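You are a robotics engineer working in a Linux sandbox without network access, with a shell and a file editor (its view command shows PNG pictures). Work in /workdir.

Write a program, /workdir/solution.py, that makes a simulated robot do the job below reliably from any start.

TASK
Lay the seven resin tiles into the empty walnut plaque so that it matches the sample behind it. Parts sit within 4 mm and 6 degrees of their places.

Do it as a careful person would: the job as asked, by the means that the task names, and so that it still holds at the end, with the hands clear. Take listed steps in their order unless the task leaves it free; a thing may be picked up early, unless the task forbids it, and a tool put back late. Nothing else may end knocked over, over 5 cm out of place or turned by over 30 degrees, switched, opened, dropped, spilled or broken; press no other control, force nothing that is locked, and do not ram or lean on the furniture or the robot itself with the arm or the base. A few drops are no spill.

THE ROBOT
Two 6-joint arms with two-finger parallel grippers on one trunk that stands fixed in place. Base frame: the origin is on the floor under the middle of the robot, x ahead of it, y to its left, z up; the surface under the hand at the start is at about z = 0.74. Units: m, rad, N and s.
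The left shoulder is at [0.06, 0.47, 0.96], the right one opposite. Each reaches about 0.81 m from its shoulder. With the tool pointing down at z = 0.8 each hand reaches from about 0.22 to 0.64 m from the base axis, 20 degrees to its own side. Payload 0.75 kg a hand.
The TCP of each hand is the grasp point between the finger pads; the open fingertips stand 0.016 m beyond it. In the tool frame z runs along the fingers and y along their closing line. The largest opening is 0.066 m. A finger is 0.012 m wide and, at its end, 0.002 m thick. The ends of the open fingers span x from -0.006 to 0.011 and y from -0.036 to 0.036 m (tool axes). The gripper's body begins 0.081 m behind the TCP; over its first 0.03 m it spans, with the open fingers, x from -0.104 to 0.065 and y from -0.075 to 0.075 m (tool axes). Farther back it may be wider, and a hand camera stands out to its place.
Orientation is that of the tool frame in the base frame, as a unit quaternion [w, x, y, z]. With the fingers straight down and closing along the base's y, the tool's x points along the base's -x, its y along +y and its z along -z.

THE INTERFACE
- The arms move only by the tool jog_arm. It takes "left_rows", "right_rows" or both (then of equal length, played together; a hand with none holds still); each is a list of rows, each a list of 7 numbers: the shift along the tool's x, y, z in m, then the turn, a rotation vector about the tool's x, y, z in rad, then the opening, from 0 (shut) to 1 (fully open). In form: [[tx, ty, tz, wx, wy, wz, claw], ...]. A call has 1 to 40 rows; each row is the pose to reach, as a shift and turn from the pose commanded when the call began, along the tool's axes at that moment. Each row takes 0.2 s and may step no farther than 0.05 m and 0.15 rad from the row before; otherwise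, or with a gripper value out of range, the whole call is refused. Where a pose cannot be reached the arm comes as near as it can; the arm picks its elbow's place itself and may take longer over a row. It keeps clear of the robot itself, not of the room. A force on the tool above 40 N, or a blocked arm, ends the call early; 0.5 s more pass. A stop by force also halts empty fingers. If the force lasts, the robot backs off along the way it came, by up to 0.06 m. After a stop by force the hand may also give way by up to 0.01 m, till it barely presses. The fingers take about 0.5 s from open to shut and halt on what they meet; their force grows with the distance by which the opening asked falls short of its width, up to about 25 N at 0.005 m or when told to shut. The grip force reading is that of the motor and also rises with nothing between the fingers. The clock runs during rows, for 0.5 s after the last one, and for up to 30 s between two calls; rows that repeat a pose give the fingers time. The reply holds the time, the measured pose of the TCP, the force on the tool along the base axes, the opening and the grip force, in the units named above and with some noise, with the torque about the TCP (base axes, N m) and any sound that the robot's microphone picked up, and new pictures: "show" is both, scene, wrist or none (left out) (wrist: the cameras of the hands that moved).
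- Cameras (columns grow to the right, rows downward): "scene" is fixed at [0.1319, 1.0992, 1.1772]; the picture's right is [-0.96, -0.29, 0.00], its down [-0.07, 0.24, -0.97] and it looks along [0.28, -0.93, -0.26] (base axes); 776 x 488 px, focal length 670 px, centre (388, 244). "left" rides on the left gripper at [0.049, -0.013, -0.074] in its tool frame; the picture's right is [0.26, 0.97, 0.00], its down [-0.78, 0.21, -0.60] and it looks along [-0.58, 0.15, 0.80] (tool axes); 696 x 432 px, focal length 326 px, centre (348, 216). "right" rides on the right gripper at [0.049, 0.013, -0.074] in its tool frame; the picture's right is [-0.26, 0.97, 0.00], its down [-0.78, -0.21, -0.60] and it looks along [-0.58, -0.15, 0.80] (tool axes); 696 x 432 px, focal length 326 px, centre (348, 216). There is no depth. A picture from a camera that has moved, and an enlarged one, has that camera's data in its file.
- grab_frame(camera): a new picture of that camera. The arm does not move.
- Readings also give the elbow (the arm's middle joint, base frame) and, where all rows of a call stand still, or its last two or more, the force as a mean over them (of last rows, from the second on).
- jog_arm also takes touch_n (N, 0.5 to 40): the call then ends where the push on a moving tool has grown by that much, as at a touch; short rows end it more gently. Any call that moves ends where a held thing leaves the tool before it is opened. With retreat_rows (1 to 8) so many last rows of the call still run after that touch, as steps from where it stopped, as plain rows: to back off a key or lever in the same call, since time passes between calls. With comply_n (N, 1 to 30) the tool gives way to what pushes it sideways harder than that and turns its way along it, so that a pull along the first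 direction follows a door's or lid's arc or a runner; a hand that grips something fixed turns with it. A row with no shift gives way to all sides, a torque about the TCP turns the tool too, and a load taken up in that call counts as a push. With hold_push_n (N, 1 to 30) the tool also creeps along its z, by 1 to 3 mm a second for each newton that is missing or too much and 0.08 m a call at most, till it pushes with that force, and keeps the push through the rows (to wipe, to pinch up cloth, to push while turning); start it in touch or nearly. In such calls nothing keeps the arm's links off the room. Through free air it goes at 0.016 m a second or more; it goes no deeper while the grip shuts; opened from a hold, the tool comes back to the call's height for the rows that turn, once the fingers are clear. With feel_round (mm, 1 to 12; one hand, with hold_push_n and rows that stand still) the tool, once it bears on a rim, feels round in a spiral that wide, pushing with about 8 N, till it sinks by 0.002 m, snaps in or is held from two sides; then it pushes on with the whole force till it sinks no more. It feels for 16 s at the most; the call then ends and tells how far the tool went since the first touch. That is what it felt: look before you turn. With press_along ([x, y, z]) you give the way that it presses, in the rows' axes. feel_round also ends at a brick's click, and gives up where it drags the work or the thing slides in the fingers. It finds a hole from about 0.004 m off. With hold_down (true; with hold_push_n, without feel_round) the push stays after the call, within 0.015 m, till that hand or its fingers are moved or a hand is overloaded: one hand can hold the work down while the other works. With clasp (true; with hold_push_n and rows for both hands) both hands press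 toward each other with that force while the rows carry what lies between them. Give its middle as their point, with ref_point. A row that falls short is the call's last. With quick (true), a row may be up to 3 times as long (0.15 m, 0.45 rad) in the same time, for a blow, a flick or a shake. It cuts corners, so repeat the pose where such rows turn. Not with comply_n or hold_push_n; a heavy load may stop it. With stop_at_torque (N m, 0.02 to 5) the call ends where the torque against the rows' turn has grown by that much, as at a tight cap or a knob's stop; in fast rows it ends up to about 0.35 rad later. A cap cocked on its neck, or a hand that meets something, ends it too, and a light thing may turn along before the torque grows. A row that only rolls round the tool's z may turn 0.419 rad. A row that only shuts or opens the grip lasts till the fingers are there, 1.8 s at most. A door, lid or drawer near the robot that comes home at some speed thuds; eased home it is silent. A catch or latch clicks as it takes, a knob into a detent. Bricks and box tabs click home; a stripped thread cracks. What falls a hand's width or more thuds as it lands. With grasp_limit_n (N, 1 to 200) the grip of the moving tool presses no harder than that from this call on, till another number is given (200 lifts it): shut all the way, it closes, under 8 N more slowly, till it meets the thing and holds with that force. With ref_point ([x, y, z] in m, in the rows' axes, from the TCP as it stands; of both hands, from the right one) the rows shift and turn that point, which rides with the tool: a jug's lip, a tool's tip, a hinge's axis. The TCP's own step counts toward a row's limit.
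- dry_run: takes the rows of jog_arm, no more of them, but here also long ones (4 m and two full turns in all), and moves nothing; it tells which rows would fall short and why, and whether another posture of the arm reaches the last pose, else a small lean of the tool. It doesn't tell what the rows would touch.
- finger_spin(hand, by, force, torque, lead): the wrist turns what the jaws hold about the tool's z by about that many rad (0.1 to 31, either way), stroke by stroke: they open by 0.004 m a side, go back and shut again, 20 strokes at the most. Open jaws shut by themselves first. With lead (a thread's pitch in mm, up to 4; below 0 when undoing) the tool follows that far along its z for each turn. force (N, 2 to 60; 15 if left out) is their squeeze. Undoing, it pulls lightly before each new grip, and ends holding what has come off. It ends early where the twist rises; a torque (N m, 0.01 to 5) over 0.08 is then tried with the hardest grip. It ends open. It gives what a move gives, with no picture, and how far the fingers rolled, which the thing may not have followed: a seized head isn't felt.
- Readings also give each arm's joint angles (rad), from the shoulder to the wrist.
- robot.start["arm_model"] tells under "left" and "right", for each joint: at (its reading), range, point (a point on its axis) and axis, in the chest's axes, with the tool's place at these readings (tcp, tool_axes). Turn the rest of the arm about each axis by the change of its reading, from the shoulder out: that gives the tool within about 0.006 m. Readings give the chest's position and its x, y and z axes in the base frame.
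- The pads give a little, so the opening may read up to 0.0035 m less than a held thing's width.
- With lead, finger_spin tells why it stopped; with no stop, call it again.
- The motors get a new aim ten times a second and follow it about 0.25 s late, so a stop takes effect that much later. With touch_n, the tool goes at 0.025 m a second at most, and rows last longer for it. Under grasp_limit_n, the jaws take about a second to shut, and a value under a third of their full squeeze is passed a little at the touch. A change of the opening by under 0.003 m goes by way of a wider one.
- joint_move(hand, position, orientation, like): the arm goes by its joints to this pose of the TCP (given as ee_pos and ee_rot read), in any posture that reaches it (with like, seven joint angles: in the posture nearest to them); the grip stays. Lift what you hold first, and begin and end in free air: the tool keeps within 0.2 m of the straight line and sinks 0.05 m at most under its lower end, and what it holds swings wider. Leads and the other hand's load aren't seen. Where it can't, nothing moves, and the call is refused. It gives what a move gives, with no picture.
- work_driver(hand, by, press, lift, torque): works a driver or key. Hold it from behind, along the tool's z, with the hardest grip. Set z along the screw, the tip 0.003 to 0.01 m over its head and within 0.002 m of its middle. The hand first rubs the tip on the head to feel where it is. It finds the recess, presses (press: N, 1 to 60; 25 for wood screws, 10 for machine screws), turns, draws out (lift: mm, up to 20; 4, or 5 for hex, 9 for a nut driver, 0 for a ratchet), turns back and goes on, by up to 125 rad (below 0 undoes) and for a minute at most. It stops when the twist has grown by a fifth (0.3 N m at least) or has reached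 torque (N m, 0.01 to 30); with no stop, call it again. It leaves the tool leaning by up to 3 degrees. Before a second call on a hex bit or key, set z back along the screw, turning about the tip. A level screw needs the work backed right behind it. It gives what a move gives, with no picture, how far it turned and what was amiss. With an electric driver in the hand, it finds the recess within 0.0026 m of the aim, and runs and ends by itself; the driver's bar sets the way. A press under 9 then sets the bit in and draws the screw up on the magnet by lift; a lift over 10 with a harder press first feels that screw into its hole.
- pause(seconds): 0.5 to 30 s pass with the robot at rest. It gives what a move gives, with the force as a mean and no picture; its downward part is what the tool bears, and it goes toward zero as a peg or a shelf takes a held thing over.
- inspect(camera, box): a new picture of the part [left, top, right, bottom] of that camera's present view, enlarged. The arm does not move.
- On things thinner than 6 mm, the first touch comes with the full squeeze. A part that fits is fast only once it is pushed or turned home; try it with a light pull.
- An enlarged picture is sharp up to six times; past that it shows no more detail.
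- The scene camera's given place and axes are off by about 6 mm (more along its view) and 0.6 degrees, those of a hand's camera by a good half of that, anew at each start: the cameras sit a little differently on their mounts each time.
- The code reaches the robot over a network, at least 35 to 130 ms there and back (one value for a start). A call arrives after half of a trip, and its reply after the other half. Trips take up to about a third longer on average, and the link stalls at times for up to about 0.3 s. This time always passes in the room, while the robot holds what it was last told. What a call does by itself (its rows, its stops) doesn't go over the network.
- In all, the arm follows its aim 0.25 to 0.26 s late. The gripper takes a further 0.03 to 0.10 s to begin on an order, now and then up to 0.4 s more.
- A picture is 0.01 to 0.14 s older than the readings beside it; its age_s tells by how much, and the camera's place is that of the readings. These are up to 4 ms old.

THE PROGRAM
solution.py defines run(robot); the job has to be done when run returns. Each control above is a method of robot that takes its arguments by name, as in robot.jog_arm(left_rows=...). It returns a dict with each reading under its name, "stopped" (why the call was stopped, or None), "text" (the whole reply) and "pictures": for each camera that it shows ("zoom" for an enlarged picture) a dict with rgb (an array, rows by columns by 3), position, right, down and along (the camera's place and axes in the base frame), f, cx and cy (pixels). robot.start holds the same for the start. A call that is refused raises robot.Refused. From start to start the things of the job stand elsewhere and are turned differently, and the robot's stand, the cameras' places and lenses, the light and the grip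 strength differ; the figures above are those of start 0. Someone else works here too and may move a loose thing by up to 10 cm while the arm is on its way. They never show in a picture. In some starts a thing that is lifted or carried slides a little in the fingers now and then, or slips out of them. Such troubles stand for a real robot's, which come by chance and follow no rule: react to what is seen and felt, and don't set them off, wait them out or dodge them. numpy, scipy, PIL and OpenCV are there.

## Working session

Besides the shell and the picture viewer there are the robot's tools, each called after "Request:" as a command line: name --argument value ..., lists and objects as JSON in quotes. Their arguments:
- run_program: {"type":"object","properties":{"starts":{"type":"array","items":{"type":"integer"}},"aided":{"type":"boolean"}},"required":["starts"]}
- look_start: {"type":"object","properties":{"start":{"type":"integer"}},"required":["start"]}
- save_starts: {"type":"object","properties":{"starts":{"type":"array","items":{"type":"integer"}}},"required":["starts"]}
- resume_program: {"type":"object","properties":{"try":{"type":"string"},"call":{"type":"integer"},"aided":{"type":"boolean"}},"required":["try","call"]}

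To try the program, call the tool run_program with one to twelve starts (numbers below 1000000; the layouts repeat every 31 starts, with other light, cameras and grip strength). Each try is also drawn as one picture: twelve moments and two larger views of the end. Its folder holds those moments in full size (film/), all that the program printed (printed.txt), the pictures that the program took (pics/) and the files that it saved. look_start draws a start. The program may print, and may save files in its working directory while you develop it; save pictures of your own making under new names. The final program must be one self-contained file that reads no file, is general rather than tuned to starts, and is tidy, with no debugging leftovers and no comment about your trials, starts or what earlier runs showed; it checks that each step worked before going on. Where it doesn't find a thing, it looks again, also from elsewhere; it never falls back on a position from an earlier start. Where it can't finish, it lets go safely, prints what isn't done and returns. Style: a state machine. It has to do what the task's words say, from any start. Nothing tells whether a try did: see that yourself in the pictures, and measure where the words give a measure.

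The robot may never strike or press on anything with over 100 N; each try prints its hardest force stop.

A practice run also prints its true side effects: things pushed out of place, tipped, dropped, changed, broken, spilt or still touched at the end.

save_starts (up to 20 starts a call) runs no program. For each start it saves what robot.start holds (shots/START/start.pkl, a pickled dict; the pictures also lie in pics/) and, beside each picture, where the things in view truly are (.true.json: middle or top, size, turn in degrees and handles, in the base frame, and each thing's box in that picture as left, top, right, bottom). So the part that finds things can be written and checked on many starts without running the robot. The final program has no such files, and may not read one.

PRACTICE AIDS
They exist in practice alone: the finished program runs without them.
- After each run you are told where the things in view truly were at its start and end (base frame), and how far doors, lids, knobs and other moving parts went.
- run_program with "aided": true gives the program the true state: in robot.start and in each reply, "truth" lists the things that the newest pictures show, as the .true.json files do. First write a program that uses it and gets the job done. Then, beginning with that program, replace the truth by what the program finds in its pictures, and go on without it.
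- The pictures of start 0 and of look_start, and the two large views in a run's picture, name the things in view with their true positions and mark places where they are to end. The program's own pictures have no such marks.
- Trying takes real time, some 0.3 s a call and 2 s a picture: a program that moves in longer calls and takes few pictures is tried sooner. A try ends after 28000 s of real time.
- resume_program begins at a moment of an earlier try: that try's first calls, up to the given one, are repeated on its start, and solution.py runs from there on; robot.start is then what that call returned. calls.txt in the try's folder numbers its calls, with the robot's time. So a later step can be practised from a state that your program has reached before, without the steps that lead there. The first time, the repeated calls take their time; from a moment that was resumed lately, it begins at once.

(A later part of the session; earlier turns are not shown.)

Request:
run_program --starts '[1,8,13,16]' --aided true

```text
start 1: the program ran to its end; ended at 691 s after 296 calls; force stops 0; side effects: none; picture: runs/014_start1/film.png
truly, at the start (base frame, m): green inlay tile middle [0.458, 0.239, 0.758], turned -60.0 degrees; pink inlay tile middle [0.501, 0.337, 0.758], turned -165.0 degrees; orange inlay tile middle [0.57, 0.243, 0.758], turned -25.0 degrees; white inlay tile middle [0.598, 0.333, 0.758], turned -50.0 degrees; teal inlay tile middle [0.468, -0.155, 0.758], turned -170.0 degrees; purple inlay tile middle [0.507, -0.285, 0.758], turned -139.0 degrees; blue inlay tile middle [0.587, -0.168, 0.758], turned -55.0 degrees; empty walnut plaque middle [0.532, 0.04, 0.758], turned -90.0 degrees
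truly, at the end (base frame, m): green inlay tile middle [0.561, -0.014, 0.771], turned -90.0 degrees; pink inlay tile middle [0.503, 0.03, 0.771], turned -90.0 degrees; orange inlay tile middle [0.511, -0.02, 0.771], turned -90.0 degrees; white inlay tile middle [0.531, 0.035, 0.771], turned -90.0 degrees; teal inlay tile middle [0.555, 0.096, 0.771], turned -90.0 degrees; purple inlay tile middle [0.561, 0.035, 0.771], turned -90.0 degrees; blue inlay tile middle [0.508, 0.096, 0.771], turned -90.0 degrees
All seven tiles are in place.

start 8: the program ran to its end; ended at 1208 s after 538 calls; force stops 0; side effects: none; picture: runs/014_start8/film.png
truly, at the start (base frame, m): green inlay tile middle [0.458, 0.089, 0.758], turned -60.0 degrees; pink inlay tile middle [0.486, 0.189, 0.758], turned -165.0 degrees; orange inlay tile middle [0.559, 0.084, 0.758], turned 137.0 degrees; white inlay tile middle [0.598, 0.183, 0.758], turned -50.0 degrees; teal inlay tile middle [0.468, -0.305, 0.758], turned -170.0 degrees; purple inlay tile middle [0.605, -0.513, 0.749], turned 22.0 degrees; blue inlay tile middle [0.587, -0.319, 0.758], turned -55.0 degrees; empty walnut plaque middle [0.532, -0.11, 0.758], turned -90.0 degrees; inlay work board middle [0.672, -0.11, 0.748], turned -90.0 degrees; finished sample middle [0.772, -0.11, 0.846], turned -90.0 degrees
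truly, at the end (base frame, m): green inlay tile middle [0.561, -0.163, 0.771], turned -90.0 degrees; pink inlay tile middle [0.504, -0.12, 0.771], turned -91.0 degrees; orange inlay tile middle [0.511, -0.169, 0.771], turned -90.0 degrees; white inlay tile middle [0.531, -0.114, 0.771], turned -90.0 degrees; teal inlay tile middle [0.555, -0.054, 0.771], turned -90.0 degrees; purple inlay tile middle [0.561, -0.113, 0.771], turned -91.0 degrees; blue inlay tile middle [0.511, -0.054, 0.771], turned -90.0 degrees; empty walnut plaque middle [0.533, -0.11, 0.758], turned -90.0 degrees
All seven tiles are in place.

start 13: the program ran to its end; ended at 814 s after 346 calls; force stops 0; side effects: none; picture: runs/014_start13/film.png
truly, at the start (base frame, m): green inlay tile middle [0.468, 0.123, 0.758], turned -96.0 degrees; pink inlay tile middle [0.478, 0.266, 0.758], turned 4.0 degrees; orange inlay tile middle [0.57, 0.143, 0.758], turned -25.0 degrees; white inlay tile middle [0.598, 0.233, 0.758], turned -50.0 degrees; teal inlay tile middle [0.468, -0.255, 0.758], turned -170.0 degrees; purple inlay tile middle [0.42, -0.455, 0.749], turned 180.0 degrees; blue inlay tile middle [0.581, -0.267, 0.758], turned -136.0 degrees; empty walnut plaque middle [0.532, -0.06, 0.758], turned -90.0 degrees
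truly, at the end (base frame, m): green inlay tile middle [0.561, -0.113, 0.771], turned -90.0 degrees; pink inlay tile middle [0.504, -0.07, 0.771], turned -90.0 degrees; orange inlay tile middle [0.511, -0.119, 0.771], turned -90.0 degrees; white inlay tile middle [0.534, -0.062, 0.771], turned -90.0 degrees; teal inlay tile middle [0.556, -0.003, 0.771], turned -90.0 degrees; purple inlay tile middle [0.562, -0.063, 0.771], turned -90.0 degrees; blue inlay tile middle [0.51, -0.003, 0.771], turned -90.0 degrees
A move ended early: stopped in row 12 (right hand): the held thing left the tool; the commanded pose is now the measured one
A move ended early: stopped in row 8 (left hand): the held thing left the tool; the commanded pose is now the measured one
All seven tiles are in place.

start 16: the program ran to its end; ended at 880 s after 407 calls; force stops 5, the hardest at 40 N; side effects: none; picture: runs/014_start16/film.png
truly, at the start (base frame, m): green inlay tile middle [0.458, 0.189, 0.758], turned -60.0 degrees; pink inlay tile middle [0.486, 0.289, 0.758], turned -165.0 degrees; orange inlay tile middle [0.57, 0.193, 0.758], turned -25.0 degrees; white inlay tile middle [0.598, 0.283, 0.758], turned -50.0 degrees; teal inlay tile middle [0.468, -0.205, 0.758], turned -170.0 degrees; purple inlay tile middle [0.512, -0.387, 0.757], turned 119.0 degrees; blue inlay tile middle [0.587, -0.218, 0.758], turned -55.0 degrees; empty walnut plaque middle [0.532, -0.01, 0.758], turned -90.0 degrees; inlay work board middle [0.672, -0.01, 0.748], turned -90.0 degrees
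truly, at the end (base frame, m): green inlay tile middle [0.56, -0.064, 0.771], turned -90.0 degrees; pink inlay tile middle [0.504, -0.019, 0.771], turned -90.0 degrees; orange inlay tile middle [0.511, -0.069, 0.771], turned -90.0 degrees; white inlay tile middle [0.533, -0.014, 0.771], turned -91.0 degrees; teal inlay tile middle [0.556, 0.046, 0.771], turned -90.0 degrees; purple inlay tile middle [0.562, -0.015, 0.771], turned -90.0 degrees; blue inlay tile middle [0.509, 0.046, 0.771], turned -90.0 degrees
e
A move ended early: stopped in row 9 (right hand): the force on the tool passed its limit at 40 N (the readings are from after the stop); the commanded pose is now the measured one
A move ended early: stopped in row 16 (right hand): the force on the tool passed its limit at 40 N (the readings are from after the stop); the commanded pose is now the measured one
A move ended early: stopped in row 9 (right hand): the held thing left the tool; the commanded pose is now the measured one
A move ended early: stopped in row 5 (right hand): the force on the tool passed its limit at 40 N (the readings are from after the stop); the commanded pose is now the measured one
All seven tiles are in place.
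```

```bash
cd /workdir/runs; grep -e 'plan>' -e inspect -e insert 014_start8/out.txt | cut -c1-170 | sed 's/seated//; s/plan>approach ==//' | head -60; echo; grep -B1 -A1 early 014_start16/out.txt | cut -c1-100;  grep -B1 -A3 early 014_start13/out.txt | cut -c1-100
```

```text
#32-31 103s  blue right FINAL c3.8 h69 l12 w43.9 room 4.0  False
#38-39 122s carry>insert gap 43.7 held 0.3 1.2 -0.4 1.1 0.2 0.1
#40-42 128s insert>slide rel 0.7 0.8 2.3 0.1 -0.3 -0.1
#47-48 140s withdraw>inspect
#49-55 0s inspect>plan bl(1.8,1.0,-0.1)
#56-55 0s  orange left stop c7.9 h106 l18 w50.3 room 4.0  False
#76-75 199s  orange right FINAL c3.6 h180 l6 w31.9 room 4.0  False
#85-86 226s carry>insert gap 31.3 held 0.4 -0.1 0.4 0.2 -0.2 -0.1
#87-89 233s insert>slide rel -2.3 -1.7 1.5 -0.3 0.6 0.2
#94-95 245s withdraw>inspect
#96-103 0s inspect>plan bl(2.2,1.2,0.1) or(-1.2,-1.1,0.0)
#104-103 0s  teal right FINAL c3.8 h0 l24 w43.4 room 1.6  False
#110-111 278s carry>insert gap 43.0 held -0.1 0.2 0.3 -0.3 -0.4 0.1
#112-116 288s insert>slide rel 0.1 1.2 1.1 0.2 -0.0 0.3
#121-122 300s withdraw>inspect
#123-129 0s inspect>plan bl(1.4,1.3,0.2) or(-1.0,-1.0,0.0) te(1.3,1.1,-0.0)
#130-129 0s  green right FINAL c4.5 h12 l36 w43.2 room 2.7  False
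#138-138 338s carry>insert gap 41.9 held 1.2 0.1 0.1 0.2 -0.7 1.7
#139-141 344s insert>slide rel 0.6 0.0 2.4 -0.2 0.0 0.1
#148-149 361s withdraw>inspect
#150-156 0s inspect>plan bl(1.9,1.4,0.2) or(-1.0,-1.1,0.1) te(1.0,1.5,-0.2) gr(UP 3.8,-0.3,3.5,-0.1,-7.2,1.6)
#157-156 0s  green right FINAL c3.5 h12 l6 w43.2 room 2.7  False
#160-159 383s  green right FINAL c3.5 h12 l6 w43.2 room 2.7  False
#161-160 385s  green right FINAL c5.8 h106 l12 w36.4 room 2.7  False
#162-161 390s  green right FINAL c3.5 h12 l6 w43.2 room 2.7  False
#168-169 411s withdraw>inspect
#170-176 0s inspect>plan bl(1.8,1.3,0.2) or(-1.0,-1.0,0.0) te(1.1,0.9,-0.0) gr(UP 3.9,-1.1,2.1,0.7,-7.9,1.5)
#177-176 0s  green right FINAL c3.5 h12 l6 w43.2 room 2.7  False
#184-184 444s carry>insert gap 42.4 held 0.7 -0.3 2.0 -0.4 -0.2 0.3
#185-188 451s insert>slide rel -0.7 -0.3 1.1 -0.0 0.1 -0.0
#193-194 463s withdraw>inspect
#195-201 0s inspect>plan bl(1.9,1.4,0.2) or(-0.9,-1.1,-0.0) te(0.8,1.6,-0.1) gr(1.1,-0.9,-0.0)
#202-201 0s  pink left stop c8.8 h-170 l-0 w52.6 room 2.0  False
#216-215 511s  pink right FINAL c4.4 h-62 l-0 w34.7 room 2.0  False
#227-227 539s carry>insert gap 34.6 held 0.6 -0.3 1.0 0.0 0.1 -0.5
#228-230 546s insert>slide rel 0.1 -0.2 0.7 0.0 -0.0 0.2
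#235-236 558s withdraw>inspect
#237-244 0s inspect>plan bl(1.0,0.8,0.2) or(-0.8,-0.2,-0.0) te(1.0,0.9,0.0) gr(1.0,-0.8,0.0) pi(-1.0,-0.2,-0.1)
#245-244 0s  purple right FINAL c5.7 h12 l12 w36.2 room 1.9  False
#251-253 598s carry>insert gap 35.5 held 0.2 -3.0 3.3 -0.4 -0.3 0.7
#254-270 644s insert>release rel 2.3 -0.7 2.6 0.1 -0.5 0.2
#273-274 652s withdraw>inspect
#275-281 0s inspect>plan bl(1.9,1.1,0.3) or(-0.8,0.4,-0.1) te(1.1,1.3,0.1) gr(0.7,-1.0,0.2) pi(-0.1,-0.9,-1.2) pu(0.7,1.3,-0.1)
#282-281 0s  white left stop c6.2 h-118 l6 w32.2 room 1.3  False
#285-284 675s  white left stop c6.6 h-0 l12 w33.8 room 1.3  False
#286-285 677s  white left stop c6.2 h-118 l12 w32.2 room 1.3  False
#301-300 708s  white right FINAL c3.1 h62 l6 w32.2 room 1.3  False
#314-313 738s  white right FINAL c3.1 h62 l6 w32.2 room 1.3  False
#324-323 759s  white right FINAL c3.1 h62 l6 w32.2 room 1.3  False
#336-335 783s  white right FINAL c3.1 h62 l6 w32.2 room 1.3  False
#347-346 807s  white right FINAL c3.1 h62 l6 w32.2 room 1.3  False
#357-356 829s  white right FINAL c3.1 h62 l6 w32.2 room 1.3  False
#367-366 850s  white right FINAL c3.1 h62 l6 w32.2 room 1.3  False
#378-377 873s  white right FINAL c3.1 h62 l6 w32.2 room 1.3  False
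#388-387 893s  white right FINAL c3.1 h62 l6 w32.2 room 1.3  False
#399-398 917s  white right FINAL c3.1 h62 l6 w32.2 room 1.3  False
#409-408 938s  white right FINAL c3.1 h62 l6 w32.2 room 1.3  False
#420-419 960s  white right FINAL c3.1 h62 l6 w32.2 room 1.3  False
#430-429 982s  white right FINAL c3.1 h62 l6 w32.2 room 1.3  False
#440-439 1004s  white right FINAL c3.1 h62 l6 w32.2 room 1.3  False

#110-110 264s lift>carry gap 45.6 held -0.4 0.0 -0.7 -0.3 -0.3 0.1
A move ended early: stopped in row 16 (right hand): the force on the tool passed its limit at 40 N (
#112-113 271s recover>carry
A move ended early: stopped in row 6 (right hand): the force on the tool passed its limit at 40 N (t
#115-116 275s recover>carry
A move ended early: stopped in row 9 (right hand): the force on the tool passed its limit at 40 N (t
#118-119 280s recover>carry
A move ended early: stopped in row 16 (right hand): the force on the tool passed its limit at 40 N (
#121-122 286s recover>carry
--
#166-166 382s lift>carry gap 42.4 held 0.6 0.2 1.0 0.1 -0.0 0.7
A move ended early: stopped in row 9 (right hand): the held thing left the tool; the commanded pose 
#168-169 387s recover>search
--
#237-237 538s lift>carry gap 26.0 held -0.7 -0.3 0.7 0.2 0.1 0.4
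A move ended early: stopped in row 5 (right hand): the force on the tool passed its limit at 40 N (t
#240-241 546s recover>carry
#38-38 117s lift>carry gap 42.6 held -0.4 0.2 -0.4 0.2 -0.5 -0.1
A move ended early: stopped in row 12 (right hand): the held thing left the tool; the commanded pose
#40-41 123s recover>search
#42-43 129s search>inspect lost []
#44-51 0s inspect>plan bl(UP 41.8,-132.0,-0.1,-9.0,-4.8,-32.2)
--
#228-233 569s grasp>lift gap 34.4 held 0.1 -0.1 0.3 -0.0 0.1 -0.8
A move ended early: stopped in row 8 (left hand): the held thing left the tool; the commanded pose i
#235-236 575s recover>search
#237-238 581s search>plan lost []
#239-238 581s plan>approach == pink left FINAL c6.8 h-62 l39 w34.7 room 1.9 seated False
```

```bash
cd /workdir; ls; wc -l src/*; cat build.sh; cat src/p5*
```

```text
__pycache__
build.sh
dev
pics
runs
shots
solution.py
src
start0
  202 src/p1_geometry.py
  204 src/p2_vision.py
  250 src/p3_arm.py
  133 src/p4_plan.py
  418 src/p5_job.py
 1207 total
#!/bin/sh
cd /workdir
cat src/p*.py > solution.py
[ "$1" = final ] || cat dev/trace.py dev/rec.py >> solution.py
python -m pyflakes solution.py 2>/dev/null; python -m py_compile solution.py


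# ---------------------------------------------------------------- the job

TRAVEL_Z = RIM_Z + 46 * MM
WALL_GAP = 1.0 * MM             # between a tile at its place and the pocket's wall
PLACE_TOLERANCE = 3.2 * MM, 3.5 * DEG
MOST_PLANS = 70


class Job:
    """The state machine. Each state is a method that does one step, checks it and returns the next state."""

    def __init__(self, robot):
        self.robot = robot
        self.arms = [Arm(robot, side) for side in ("left", "right")]
        self.tiles = [Tile(name) for name in PATTERN]
        self.arm = self.arms[0]     # the one that is out; the other is parked
        self.plaque = None
        self.tile = self.leg = None
        self.held = None            # the gripped tile's pose in the fingertips' frame
        self.plans = self.mishaps = 0
        self.ready = False

    def run(self):
        state = self.prepare
        while state:
            try:
                state = state()
            except (Interrupted, self.robot.Refused) as reason:
                print(f"A move ended early: {reason}")
                self.mishaps += 1
                state = self.recover if self.mishaps < 20 else self.finish if self.mishaps < 23 else None

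    # ------------------------------------------------------------ moving and looking

    def park_pose(self, shift=0.0):
        return pointing((0.3, (0.42 + shift) * self.arm.sign, 0.96), np.pi, 25 * DEG)

    def travel(self, goal, look=True):
        above = [raised(pose, TRAVEL_Z - pose[2, 3]) for pose in (self.arm.tips, goal) if pose[2, 3] < TRAVEL_Z]
        self.arm.move(*above, goal, look=look)

    def use(self, arm):
        if arm is not self.arm:
            self.travel(self.park_pose(), look=False)
            self.arm = arm

    def nearest_arm(self, point):
        return min(self.arms, key=lambda arm: np.linalg.norm(point - arm.shoulder) - 0.04 * (arm is self.arm))

    def other_tiles(self, tile=None):
        return [(other.shape, other.pose) for other in self.tiles if other is not tile and not other.lost]

    def surroundings(self, tile):
        return [(PLAQUE, self.plaque), (EASEL, self.plaque), *self.other_tiles(tile)]

    def look(self, points=None):
        """The hand camera's view, with the arm calibrated anew if the plaque shows."""
        view = self.arm.view(points)
        if self.held is not None:
            self.tile.pose = self.arm.tips @ self.held
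        self.arm.calibrate(view, self.plaque, self.other_tiles())
        return view

    def look_at(self, point, *vantage):
        self.travel(self.arm.vantage(point, *vantage))
        return self.look()

    def within(self, outline, points):
        """How far points lie inside an outline that is given in the plaque's frame."""
        return -outside(prism(outline, -1, 1), moved(inverse(self.plaque), points))

    def ground(self, point):
        levels = ((POCKET, RIM_Z - SEAT_DEPTH), (PLAQUE_OUTLINE, RIM_Z), (BOARD, BOARD_Z))
        return next((z for outline, z in levels if self.within(outline, point) > 0), TABLE_Z)

    def locate(self, view, tile):
        """Match a tile where it was last seen, or else anywhere in the view; it may be turned or tipped."""
        others = self.surroundings(tile)

        def best_of(guesses):
            matches = [view.refit(tile.shape, guess, others, spread(4, 4, 0.4, 4), spread(5, 6, 9, 8))
                       for guess in guesses]
            return max(matches, key=lambda match: match.merit - 0.06 * (tilt_of(match.pose) > 2 * DEG), default=None)

        guesses = [] if tile.pose is None else [tile.pose @ turn for turn in tile.look_alikes]
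        best = best_of(guesses)
        if not best or best.merit < 0.7:
            matches = [view.match(tile.shape, flat(*spot[:2], self.ground(spot), yaw), spread(6, 3, 1, 10), others)
                       for spot in tile.spots(view, [(EASEL, self.plaque)]) for yaw in np.arange(0, 360, 24) * DEG]
            matches.sort(key=lambda match: -match.merit)
            best = best_of(guesses + [levelled(match.pose, match.pose[2, 3]) for match in matches[:4]])
        return best if best and best.merit > 0.55 else None

    def watch_grip(self):
        """Measure how the tile sits in the fingers; False if it isn't seen there."""
        view = self.look()
        match = view.refit(self.tile.shape, self.arm.tips @ self.held, (),
                           spread(1, 0.7, 0.6, 1.5), spread(4, 4, 6, 8))
        if self.arm.gap < 12 * MM or match.merit < 0.5:
            return False
        self.tile.pose, self.held = match.pose, inverse(self.arm.tips) @ match.pose
        return True

    def holding_at(self, pose):
        """The fingertips' pose that gives the held tile this pose."""
        return pose @ inverse(self.held)

    # ------------------------------------------------------------ the pattern

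    def place_of(self, tile, outward=0.0):
        return self.plaque @ tile.place @ frame(outward * tile.outward)

    def in_place(self, tile):
        if not tile.seated:
            return False
        miss = inverse(self.place_of(tile)) @ tile.pose
        return np.hypot(*miss[:2, 3]) < PLACE_TOLERANCE[0] and abs(yaw_of(miss)) < PLACE_TOLERANCE[1]

    def on_plaque(self, tile):
        return not tile.lost and self.within(POCKET, moved(tile.pose, tile.corners)).max() > -5 * MM

    def neighbours(self, tile):
        return [other for other in self.tiles if other.seated and other is not tile]

    def entry(self, tile):
        """The pose near its place where the tile has the most room to go down, and that room."""
        offsets = grid(*[np.linspace(-7, 7, 57) * MM] * 2, 0).reshape(-1, 3)
        poses = shifted(np.array([self.place_of(tile)] * len(offsets)), offsets)
        room = np.min([self.within(POCKET, moved(poses, tile.corners)).min(1),
                       *(tile.gaps(poses, other) for other in self.neighbours(tile))], 0)
        best = np.argmax(np.minimum(room, 4 * MM) - 0.1 * np.linalg.norm(offsets, axis=1))
        return poses[best], room[best]

    def stops(self, tile):
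        """Free, level spots where the tile can be put down for a new grip, each with many turns."""
        spots = moved(self.plaque, [(-0.187, y, 0) for y in (-0.14, -0.07, 0, 0.07, 0.14)]
                      + [(-0.06, y, 0) for y in (-0.3, -0.19, 0.19, 0.3)])
        spots = [spot for spot in spots if abs(self.within(BOARD, spot)) > 50 * MM and all(
            np.linalg.norm(pose[:2, 3] - spot[:2]) > 0.095 for _, pose in self.other_tiles(tile))]
        return [flat(*spot[:2], self.ground(spot), yaw) for spot in spots for yaw in np.arange(0, 360, 15) * DEG]

    # ------------------------------------------------------------ states: getting to know the scene

    def prepare(self):
        """Park both arms, and let each camera find its fingers."""
        for self.arm in self.arms:
            self.arm.reset(self.park_pose())
        for self.arm in self.arms:
            for shift in (0, 0.1, -0.08):
                self.travel(self.park_pose(shift))
                if self.arm.find_fingers():
                    break
            else:
                return self.give_up(f"the {self.arm.side} camera doesn't find its fingers")
        return self.find_plaque

    def find_plaque(self):
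        """Find the plaque with each arm, and calibrate the arm on it from several sides."""
        self.plaque = None
        for arm in self.arms[::-1]:
            self.use(arm)
            if not any(self.calibrate_arm(np.array([0.52, y, RIM_Z])) for y in (0, 0.12, -0.12)):
                return self.give_up(f"the {arm.side} camera doesn't find the plaque")
        return self.read_sample

    def calibrate_arm(self, point):
        arm = self.arm
        arm.errors[:] = 0
        self.travel(arm.vantage(point, 0, 15 * DEG, 0.36))
        view = arm.view()
        spots = point + grid(np.linspace(-0.08, 0.08, 5), np.linspace(-0.2, 0.2, 11), 0).reshape(-1, 3)
        match = max((view.match(PLAQUE, flat(*spot), spread(14, 8, 2.5, 5), starts=100) for spot in spots),
                    key=lambda match: match.support * match.pieces / (match.pieces + 20))
        plaque = levelled(match.pose, RIM_Z) if self.plaque is None else self.plaque
        arm.anchor(plaque)
        if not arm.calibrate(view, plaque, match=match):
            return False
        agreed = 0
        for turn, lean, distance in ((25, 15, 0.27), (135, 30, 0.2), (-30, -10, 0.27), (-150, 30, 0.2)):
            self.travel(arm.vantage(plaque[:3, 3], turn * DEG, lean * DEG, distance))
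            agreed += arm.calibrate(arm.view(), plaque)
        if agreed >= 3:
            self.plaque = plaque
        return agreed >= 3

    def read_sample(self):
        """Check that the sample shows the pattern that the tiles are cut to, and see which way up it is."""
        face = self.plaque @ SAMPLE_FACE
        points = grid(*[np.linspace(-0.11, 0.11, 74)] * 2, 0).reshape(-1, 3)
        for arm, turn in itertools.product(self.arms, (20 * DEG, 0)):
            self.use(arm)
            view = self.look_at(face[:3, 3], turn, -15 * DEG, 0.38)
            seen = points[view.sees(moved(face, points), ())]
            patches = {tile: seen[tile.likeness(view, moved(face, seen)) > 0.5] for tile in self.tiles if tile.hue}
            pairs = np.array([(complex(*tile.place[:2, 3]), complex(*np.median(patch, 0)[:2]))
                              for tile, patch in patches.items() if len(patch) > 50])
            if len(pairs) < 4:
                continue
            cut, shown = (pairs - pairs.mean(0)).T
            for yaw in (0, np.pi):
                if abs(shown - np.cos(yaw) * cut).max() < 25 * MM:
                    for tile in self.tiles:
                        tile.place = flat(0, 0, 0, yaw) @ tile.place
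                    self.ready = True
                    return self.search
        return self.give_up("the sample's pattern isn't recognised")

    def search(self):
        """Look for the lost tiles: first where they were last seen, then all over the table."""
        points = [tile.pose[:3, 3] for tile in self.tiles if tile.lost and tile.pose is not None]
        for offsets in (((-0.02, 0.22), (0, 0.38)), ((-0.17, 0.06), (0, 0), (0.12, 0.26), (-0.15, 0.3), (0, 0.52))):
            points += [moved(self.plaque, (x, side * y, 0)) for side in (1, -1) for x, y in offsets]
        merits = {tile: 0 for tile in self.tiles if tile.lost}
        for turn, point in itertools.product((0, 40 * DEG, -40 * DEG), points):
            self.use(self.nearest_arm(point))
            view = self.look_at(np.r_[point[:2], BOARD_Z], turn, 15 * DEG, 0.3)
            for tile in merits:
                match = self.locate(view, tile)
                if match and match.merit > merits[tile]:
                    tile.pose, tile.lost, merits[tile] = match.pose, False, match.merit
            if all(merits.values()):
                return self.inspect if any(map(self.on_plaque, merits)) else self.plan
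        return self.plan

    # ------------------------------------------------------------ states: one pick and put

    def plan(self):
        """Choose the next tile, the arm, the grip and where to put it."""
        waiting = [tile for tile in self.tiles if not tile.lost and not self.in_place(tile)]
        self.plans += 1
        if not waiting or self.plans > MOST_PLANS:
            return self.finish
        for tile in sorted(waiting, key=lambda tile: tile.seated or not self.on_plaque(tile)):
            goal, room = self.entry(tile)
            movable = [other for other in self.neighbours(tile) if other.nudges < 2
                       and tile.gaps(self.place_of(tile, WALL_GAP), other) < 0.8 * MM]
            direct = room > 1.2 * MM or not movable or tile.seated
            if not direct and not self.on_plaque(tile):
                tile = min(movable, key=lambda other: tile.gaps(self.place_of(tile, WALL_GAP), other))
                goal, direct = self.place_of(tile), True
            self.tile = tile
            self.leg = best_leg(self.arms, tile, goal, self.stops(tile), self.surroundings(tile), direct)
            if np.isfinite(self.leg.cost):
                return self.approach
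        return self.give_up("no grip reaches the tiles that are left")

    def approach(self):
        """Hover over the tile and measure it from close by."""
        tile = self.tile
        self.use(self.leg.arm)
        self.travel(backed_off(tile.pose @ self.leg.grip.pose, 45 * MM))
        view = self.look()
        if tile.seated:
            tile.pose = view.match(tile.shape, tile.pose, spread(1, 0.3, 0.2, 1), self.surroundings(tile)).pose
            return self.grasp
        match = self.locate(view, tile)
        if not match:
            tile.lost = True
            return self.search
        change, tile.pose = as_vector(inverse(tile.pose) @ match.pose), match.pose
        return self.grasp if np.linalg.norm(change[:3]) < 9 * MM and np.linalg.norm(change[3:]) < 5 * DEG else self.plan

    def grasp(self):
        arm, tile, grip = self.arm, self.tile, self.leg.grip
        goal = tile.pose @ grip.pose
        arm.opening = min(grip.width + (8 if self.on_plaque(tile) else 13) * MM, FULL_GAP)
        arm.move(backed_off(goal, 15 * MM), step=10 * MM)
        arm.settle(backed_off(goal, 14 * MM), 2 * MM, 3 * MM, 2)
        arm.move(goal, step=4 * MM, free=False)
        arm.settle(goal, 1.5 * MM, 1.3 * MM, 3)
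        if np.linalg.norm((arm.tips - goal)[:3, 3]) > 3.5 * MM:
            return self.withdraw
        self.held = inverse(arm.tips) @ tile.pose
        self.held[1, 3] = inverse(grip.pose)[1, 3]
        arm.grip(0)
        if abs(arm.gap - grip.width) > 4 * MM:
            return self.release
        miss = as_vector(inverse(self.place_of(tile)) @ tile.pose)
        if tile.seated and self.leg.final and np.linalg.norm(miss[:3]) < 10 * MM and abs(miss[5]) < 10 * DEG:
            tile.nudges += 1
            return self.slide
        return self.lift

    def lift(self):
        self.tile.seated = False
        start = self.arm.tips
        self.arm.move(raised(start, 22 * MM), step=6 * MM, look=True)
        if self.watch_grip():
            return self.carry
        self.arm.move(start, step=6 * MM, free=False)
        return self.release

    def carry(self):
        self.travel(self.holding_at(raised(self.leg.target, 28 * MM)))
        if not self.watch_grip() and self.arm.gap < 12 * MM:
            return self.release
        return self.insert if self.leg.final else self.put_down

    def put_down(self):
        """Lower the tile till the table stops it."""
        for height in (8, 0, -3, -6, -9):
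            goal = self.holding_at(raised(self.leg.target, height * MM))
            self.arm.move(goal, step=6 * MM, free=height > 0)
            if height <= 0 and self.arm.tips[2, 3] - goal[2, 3] > 2.5 * MM:
                break
        return self.release

    def insert(self):
        """Line the tile up just above the rim and lower it; if it catches, feel around with a light push."""
        arm = self.arm
        entry, room = self.entry(self.tile)
        arm.move(self.holding_at(raised(entry, 13 * MM)), step=5 * MM, look=True)
        self.watch_grip()
        arm.move(self.holding_at(raised(entry, 8.5 * MM)), step=3 * MM)
        arm.settle(self.holding_at(raised(entry, 8 * MM)), max(0.4 * room, 0.8 * MM), 2 * MM, 3)
        arm.move(self.holding_at(raised(entry, 1.5 * MM)), step=2 * MM, free=False)
        for radius, height in ((0, 0.5), (2, 0.5), (3.5, 0), (5, 0), (7, -1), (0, -1)):
            if (arm.tips @ self.held)[2, 3] - entry[2, 3] < 2.8 * MM:
                return self.slide
            turns = np.linspace(0, 2 * np.pi, 9 if radius else 0)
            circle = [shifted(entry, MM * np.array([radius * np.cos(turn), radius * np.sin(turn), height]))
                      for turn in turns]
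            arm.move(*map(self.holding_at, [*circle, raised(entry, height * MM)]), step=2 * MM, free=False,
                     look=radius > 0)
            if radius:
                self.watch_grip()
        return self.release

    def slide(self):
        """Ease the tile against the pocket's walls, which leaves the most room for the next ones."""
        arm, tile = self.arm, self.tile
        if len(self.neighbours(tile)) == len(self.tiles) - 1:
            goal = push = self.place_of(tile)
        else:
            goal, push = self.place_of(tile, WALL_GAP), self.place_of(tile, WALL_GAP + 2 * MM)
        for _ in range(3):
            arm.move(self.holding_at(raised(push, 1.5 * MM)), step=2 * MM, free=False)
            miss = (goal - arm.tips @ self.held)[:3, 3] * (1, 1, 0)
            if np.linalg.norm(miss) < 1.2 * MM:
                break
            push = shifted(push, np.clip(miss, -2 * MM, 2 * MM))
        arm.move(self.holding_at(raised(push, -1.5 * MM)), step=2 * MM, free=False)
        return self.release

    def release(self):
        """Let go without pressing, and with the fingers just clear of the tile."""
        self.arm.relax()
        self.tile.pose, self.held = self.arm.tips @ self.held, None
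        self.arm.grip(self.arm.gap + 8 * MM)
        return self.withdraw

    def withdraw(self):
        """Draw the fingers out along their own line, and see where the tile has been left."""
        arm, tile, start = self.arm, self.tile, self.arm.tips
        arm.move(*(backed_off(start, distance * MM) for distance in (0.5, 1.2, 2.5, 18)), step=2.5 * MM, free=False)
        arm.opening = FULL_GAP
        arm.move(backed_off(start, 60 * MM), step=10 * MM, look=True)
        if self.on_plaque(tile):
            return self.inspect
        match = self.locate(self.look(), tile)
        if not match:
            tile.lost = True
            return self.search
        tile.pose = match.pose
        return self.plan

    def inspect(self):
        """Measure every tile on the plaque from several sides, and see whether it lies flat on the floor."""
        tiles = [tile for tile in self.tiles if self.on_plaque(tile)]
        views = [self.look()]
        for turn, lean in ((135, 35), (20, 15), (-25, 15), (-150, 35))[::1 if self.arm.sign * self.arm.joints[5] < 0 else -1][:3]:
            self.look_at(self.plaque[:3, 3], turn * DEG, lean * DEG, 0.29)
            views.append(self.look(moved(self.plaque, at_height(1.05 * PLAQUE_OUTLINE, 0))))
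        for tile in tiles:
            matches = [view.match(tile.shape, tile.pose, spread(2, 1.5, 3, 2.5), self.surroundings(tile), starts=100)
                       for view in views]
            matches = [match for match in matches if match.merit > 0.5]
            pose = fused(matches, tile.pose, spread(4, 3, 6, 5))
            tile.lost = not matches and not tile.seated
            tile.seated = not tile.lost and moved(pose, tile.corners)[:, 2].max() < RIM_Z - SEAT_DEPTH + 3 * MM
            if tile.seated:
                pose = levelled(fused(matches, levelled(pose, RIM_Z - SEAT_DEPTH), spread(4, 0.2, 0.1, 5)),
                                RIM_Z - SEAT_DEPTH)
            tile.pose = pose
        return self.search if any(tile.lost for tile in tiles) else self.plan

    # ------------------------------------------------------------ states: trouble and the end

    def recover(self):
        """After a move that ended early: rise clear, and see what the hand still holds."""
        arm = self.arm
        if self.leg:
            self.leg.grip.cost += 1
        if self.held is not None and arm.gap < self.leg.grip.width - 8 * MM:
            self.tile.pose, self.held = arm.tips @ self.held, None
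            self.tile.lost, self.tile.seated = True, False
        arm.move(raised(arm.tips, max(TRAVEL_Z + 20 * MM - arm.tips[2, 3], 10 * MM)), step=10 * MM, free=False)
        arm.reset(arm.tcp @ TIPS)
        if self.held is not None:
            return self.carry
        arm.opening = FULL_GAP
        return self.prepare if not self.ready else self.search if any(tile.lost for tile in self.tiles) else self.plan

    def give_up(self, reason):
        print(f"Stopping: {reason}.")
        return self.finish

    def finish(self):
        """Report what isn't done, and take the hands clear."""
        left = [tile.name for tile in self.tiles if not self.in_place(tile)]
        print(f"Not in place: {', '.join(left)}." if left else "All seven tiles are in place.")
        self.travel(self.park_pose(), look=False)


def run(robot):
    Job(robot).run()
```

```bash
cd /workdir; cat src/p3*
```

```text
# ---------------------------------------------------------------- the arms

JOINT_AXES = np.eye(3)[[2, 1, 1, 2, 1, 2]]
LINKS = np.array([(0, 0, 0), (0.05955, 0, 0.3), (0, 0, 0.3), (0, 0, 0), (0, 0, 0), (0, 0, 0.1998)])
JOINT_LOW = np.array([-3.0, -1.75, 0.1, -1.5, 0.2, -3.0])
JOINT_HIGH = np.array([3.0, 1.21, 3.05, 1.5, 2.17, 3.0])
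REACH = 0.601                   # shoulder to wrist
MASSES = ((1, 0.8, (0.02, 0, 0.2)), (2, 0.75, (0, 0, 0.19)), (5, 0.9, (-0.005, 0, 0.09)))   # link, kg, centre
DROOP = np.array([0, 2.8, 2.0, 14, 8, 0]) * 1e-3            # rad that a joint gives per N m of weight
STICTION = np.array([4.5, 14.5, 9, 2, 2, 5.5]) * 1e-3       # rad by which a joint trails its command
TIPS = frame((3 * MM, 0, 16 * MM))                          # the middle between the fingertips, from the TCP
FULL_GAP = 66 * MM


class Interrupted(Exception):
    """The robot ended a move early."""


def pointing(position, heading, lean):
    """A fingertip pose: the camera's side faces `heading`, and the hand leans back from it by `lean`."""
    return flat(*position, heading + np.pi) @ frame(turn=(0, np.pi + lean, 0))


def heading_of(tips):
    return np.arctan2(tips[0, 1], -tips[1, 1])


class Arm:
    """One arm: its kinematics, the errors of its readings, and moves that allow for droop and friction."""

    # Joint offsets, bending under load, the stand's pose, the hand's pose.
    ERROR_SPREAD = np.array([15, 15, 15, 40, 30, 35, 0, 0.7, 1.5, 5, 5, 0,
                             3, 3, 3, 4, 4, 3, 0.6, 0.6, 0.6, 4, 4, 4]) * 1e-3

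    def __init__(self, robot, side):
        self.robot, self.side = robot, side
        self.sign = 1 if side == "left" else -1
        self.shoulder = np.array([0.06, 0.47 * self.sign, 0.96])
        self.errors = np.zeros(len(self.ERROR_SPREAD))
        self.doubt = np.diag(self.ERROR_SPREAD ** 2)
        self.bias, self.stiction = np.zeros(6), STICTION.copy()
        self.opening = FULL_GAP
        self.grey = np.zeros(3)
        self.read(robot.start)
        self.command = self.tcp
        picture = robot.start["pictures"][side]
        axes = Rotation.from_matrix(np.transpose([picture["right"], picture["down"], picture["along"]]))
        self.mount = inverse(self.tcp @ TIPS) @ frame(picture["position"], axes.as_rotvec())

    def links(self, joints):
        """The frame of each link, and the TCP's."""
        poses, pose = [], frame(self.shoulder)
        for axis, angle, link in zip(JOINT_AXES, joints, LINKS):
            poses.append(pose @ frame(turn=axis * angle))
            pose = shifted(poses[-1], poses[-1][:3, :3] @ link)
        return np.array(poses), pose

    def jacobian(self, joints, point):
        poses = self.links(joints)[0]
        axes = np.einsum("jab,jb->ja", poses[:, :3, :3], JOINT_AXES)
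        return np.c_[np.cross(axes, point - poses[:, :3, 3]), axes].T

    def loads(self, joints):
        """The torque that the arm's weight puts on each joint."""
        poses = self.links(joints)[0]
        return sum(-9.81 * mass * self.jacobian(joints, moved(poses[link], centre))[2] * (np.arange(6) <= link)
                   for link, mass, centre in MASSES)

    def solve(self, tcp):
        """Joint angles for TCP poses, drawn in to what the arm reaches, and the reach that they ask for."""
        wrist = tcp[..., :3, 3] - tcp[..., :3, :3] @ LINKS[5] - self.shoulder
        upper, fore, crook = np.linalg.norm(LINKS[1]), LINKS[2, 2], np.arctan2(LINKS[1, 0], LINKS[1, 2])
        reach = np.linalg.norm(wrist, axis=-1)
        span = np.minimum(reach, REACH)
        bend = np.arccos((span ** 2 - upper ** 2 - fore ** 2) / (2 * upper * fore))
        waist = np.arctan2(wrist[..., 1], wrist[..., 0])
        lift = np.arccos(wrist[..., 2] / span) - np.arctan2(fore * np.sin(bend), upper + fore * np.cos(bend))
        undo = Rotation.from_euler("ZY", np.c_[waist.ravel(), (lift + bend).ravel()]).inv()
        rest = undo.as_matrix().reshape(*waist.shape, 3, 3) @ tcp[..., :3, :3]
        return np.stack([waist, lift - crook, bend + crook, np.arctan2(rest[..., 1, 2], rest[..., 0, 2]),
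                         tilt_of(rest), np.arctan2(rest[..., 2, 1], -rest[..., 2, 0])], -1), reach

    def tips_at(self, joints):
        """Where the fingertips truly are at these joint readings."""
        offset, bending, stand, hand = self.errors.reshape(4, 6)
        return nudge(stand) @ self.links(joints + offset + bending * self.loads(joints))[1] @ TIPS @ nudge(hand)

    def nominal(self, tips):
        """The TCP's pose, as seen from the arm's own stand, for a pose of the fingertips."""
        stand, hand = self.errors.reshape(4, 6)[2:]
        return inverse(nudge(stand)) @ tips @ inverse(TIPS @ nudge(hand))

    def joints_for(self, tips):
        """The joint readings at which the fingertips truly have this pose."""
        offset, bending = self.errors.reshape(4, 6)[:2]
        joints = self.solve(self.nominal(tips))[0]
        return joints - offset - bending * self.loads(joints)

    def vantage(self, point, turn=0.0, lean=15 * DEG, distance=0.27):
        """A pose from which the camera sees a point between the open fingers; `turn` is from straight outward."""
        way = point - self.shoulder
        heading = np.arctan2(way[1], way[0]) + np.pi + self.sign * turn
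        sight = self.mount[:3, 3] + distance * np.array([-0.66, 0.12 * self.sign, 0.74])
        for lean in np.linspace(lean, -20 * DEG if np.cos(turn) > 0 else 45 * DEG, 8):
            pose = pointing(point, heading, lean) @ frame(-sight)
            if self.solve(self.nominal(pose))[1] < REACH - 10 * MM:
                break
        return pose

    def view(self, points=None):
        """What the hand's camera sees now; with points, the part around them, enlarged."""
        if self.picture is None:
            self.send([self.command], look=True)
        view = View(self.picture, self.tips @ self.mount, self.grey)
        if points is not None:
            pixels = np.clip(view.project(points), 0, view.free.shape[::-1]).astype(int)
            if np.ptp(pixels, axis=0).min() > 40:
                reply = self.robot.inspect(camera=self.side, box=np.r_[pixels.min(0), pixels.max(0)].tolist())
                view = View(reply["pictures"]["zoom"], view.pose, self.grey)
        view.mask_fingers(self.tips, self.gap)
        return view

    def find_fingers(self):
        """Over the bare table: measure where the camera sits from the fingertips, and its colour cast."""
        self.grey = np.median(self.view().rgb[100:240, 300:400], (0, 1))
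        match = View(self.picture, self.mount).match(finger_shape(self.gap), np.eye(4), spread(4, 4, 0.3, 0.3),
                                                     starts=300)
        if match.support > 0.85:
            self.mount = inverse(match.pose) @ self.mount
        return match.support > 0.85

    def anchor(self, plaque):
        """Begin a calibration that takes the plaque's pose as exact, and the stand's as that much less certain."""
        self.doubt = np.diag(self.ERROR_SPREAD ** 2)
        self.doubt[12:18, 12:18] += adjoint(plaque) @ spread(15, 0, 0, 3) @ adjoint(plaque).T

    def calibrate(self, view, plaque, others=(), match=None):
        """Update the errors, and the view's pose, from how the plaque shows (a Kalman filter's step)."""
        turns = self.jacobian(self.joints, np.zeros(3))
        effect = np.c_[turns, turns * self.loads(self.joints), np.eye(6), adjoint(self.tips)]
        effect = -adjoint(inverse(plaque)) @ effect
        self.doubt += np.diag((0.01 * self.ERROR_SPREAD) ** 2)
        expected = effect @ self.doubt @ effect.T + spread(0.25, 0.25, 0.12, 0.1)
        match = match or view.match(PLAQUE, plaque, 2 * expected, others, starts=100)
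        if match.support < 0.65 or match.pieces < (12 if np.trace(expected[:3, :3]) < (2 * MM) ** 2 else 50):
            return False
        gain = self.doubt @ effect.T @ inverse(expected)
        self.errors += gain @ as_vector(inverse(plaque) @ match.pose)
        self.doubt -= gain @ (expected - inverse(inverse(expected) + match.information / 2)) @ gain.T
        view.pose = self.tips @ self.mount
        return True

    @property
    def tips(self):
        return self.tips_at(self.joints)

    def read(self, reply):
        """Take in a reply; the TCP's reading refines the coarser joint angles."""
        self.gap = reply[f"{self.side}_finger_gap"]
        self.picture = reply.get("pictures", {}).get(self.side)
        turn = Rotation.from_quat(np.roll(reply[f"{self.side}_ee_rot"], -1)).as_rotvec()
        self.tcp = frame(reply[f"{self.side}_ee_pos"], turn)
        joints = np.delete(reply[f"{self.side}_joint angles"], 2) * np.where(JOINT_AXES[:, 2], -self.sign, 1)
        tcp = self.links(joints)[1]
        weights = np.array([3, 3, 3, 0.7, 0.7, 0.7])
        miss = np.r_[self.tcp[:3, 3] - tcp[:3, 3], as_vector(self.tcp @ inverse(tcp))[3:]] * weights
        slope = self.jacobian(joints, tcp[:3, 3]) * weights[:, None]
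        self.joints = joints + np.linalg.solve(slope.T @ slope + np.eye(6), slope.T @ miss)

    def reset(self, tips):
        """Go to a pose by the joints, which also makes the robot's commanded pose known."""
        tcp = tips @ inverse(TIPS)
        joints = self.solve(tcp)[0]
        self.command = self.links(joints)[1]
        self.bias[:] = 0
        self.read(self.robot.joint_move(
            hand=self.side, position=self.command[:3, 3].tolist(),
            orientation=np.roll(Rotation.from_matrix(self.command[:3, :3]).as_quat(), 1).tolist(),
            like=np.insert(joints * np.where(JOINT_AXES[:, 2], -self.sign, 1), 2, 0).tolist()))

    def line(self, start, end, step):
        """Poses along a straight line, turning about the vertical the way that the wrist allows."""
        change = self.joints_for(end) - self.joints_for(start)
        swing = heading_of(end) - heading_of(start)
        swing += 2 * np.pi * np.round((change[0] - change[5] - swing) / (2 * np.pi))
        rest = as_vector(inverse(start) @ flat(0, 0, 0, -swing) @ end)[3:]
        way = end[:3, 3] - start[:3, 3]
        count = int(max(np.linalg.norm(way) / step, np.hypot(swing, np.linalg.norm(rest)) / 0.11)) + 1
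        poses = []
        for part in np.arange(1, count + 1) / count:
            poses.append(flat(0, 0, 0, part * swing) @ start @ frame(turn=part * rest))
            poses[-1][:3, 3] = start[:3, 3] + part * way
        return poses

    def move(self, *goals, step=30 * MM, look=False, free=True):
        """Take the fingertips through these poses, leading each joint by what droop and friction cost it.

        What a move through free air misses by is allowed for in the next ones.
        """
        poses = [pose for a, b in zip((self.tips, *goals), goals) for pose in self.line(a, b, step)]
        path = np.array([self.joints] + [self.joints_for(pose) for pose in poses])
        ways = np.clip(np.diff(path, axis=0) / 5e-4, -1, 1)
        easing = path[-1] + np.outer((0.3, 0.08, 0, 0), path[-2] - path[-1])
        aims = [joints - self.bias - DROOP * self.loads(joints) + self.stiction * way
                for joints, way in zip([*path[:-1], *easing], [ways[0], *ways, *[ways[-1]] * 3])]
        aims = [self.solve(self.links(np.clip(aim, JOINT_LOW, JOINT_HIGH))[1])[0] for aim in aims]
        self.send([self.links(aim)[1] for aim in aims], look)
        if free:
            miss = np.clip(self.joints - path[-1], -0.01, 0.01)
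            self.bias = np.clip(self.bias + 0.55 * miss, -0.025, 0.025)
            self.stiction = np.clip(self.stiction - 0.2 * miss * ways[-1], 0.5 * STICTION, 1.5 * STICTION)

    def settle(self, goal, across=0.6 * MM, up=1.2 * MM, tries=5):
        """Repeat a move till the readings agree with it."""
        for _ in range(tries):
            miss = self.tips[:3, 3] - goal[:3, 3]
            turn = np.linalg.norm(as_vector(inverse(goal) @ self.tips)[3:])
            if np.hypot(*miss[:2]) < across and abs(miss[2]) < up and turn < 20 * across:
                return True
            self.move(goal, step=10 * MM)
        return False

    def relax(self):
        """Stop pressing on anything, without moving."""
        self.send([self.links(self.joints - self.bias - DROOP * self.loads(self.joints))[1]], False)

    def grip(self, opening, look=False):
        self.opening = np.clip(opening, 0, FULL_GAP)
        self.send([self.command] * 2, look)

    def send(self, commands, look):
        """Play TCP poses as rows, with no step too long for a row."""
        queue, last = [], self.command
        for command in commands:
            change = as_vector(inverse(last) @ command)
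            count = int(max(np.linalg.norm(change[:3]) / 0.048, np.linalg.norm(change[3:]) / 0.125)) + 1
            queue += [last @ nudge(change * part / count) for part in range(1, count + 1)]
            last = command
        while queue:
            batch, queue = queue[:16], queue[16:]
            rows = [[*as_vector(inverse(self.command) @ pose).tolist(), float(self.opening / FULL_GAP)]
                    for pose in batch]
            reply = self.robot.jog_arm(**{f"{self.side}_rows": rows}, show="wrist" if look and not queue else "none")
            self.command = batch[-1]
            self.read(reply)
            if reply["stopped"] or "out of reach" in reply["text"]:
                self.command = self.tcp
                raise Interrupted(reply["stopped"] or "out of reach")
```

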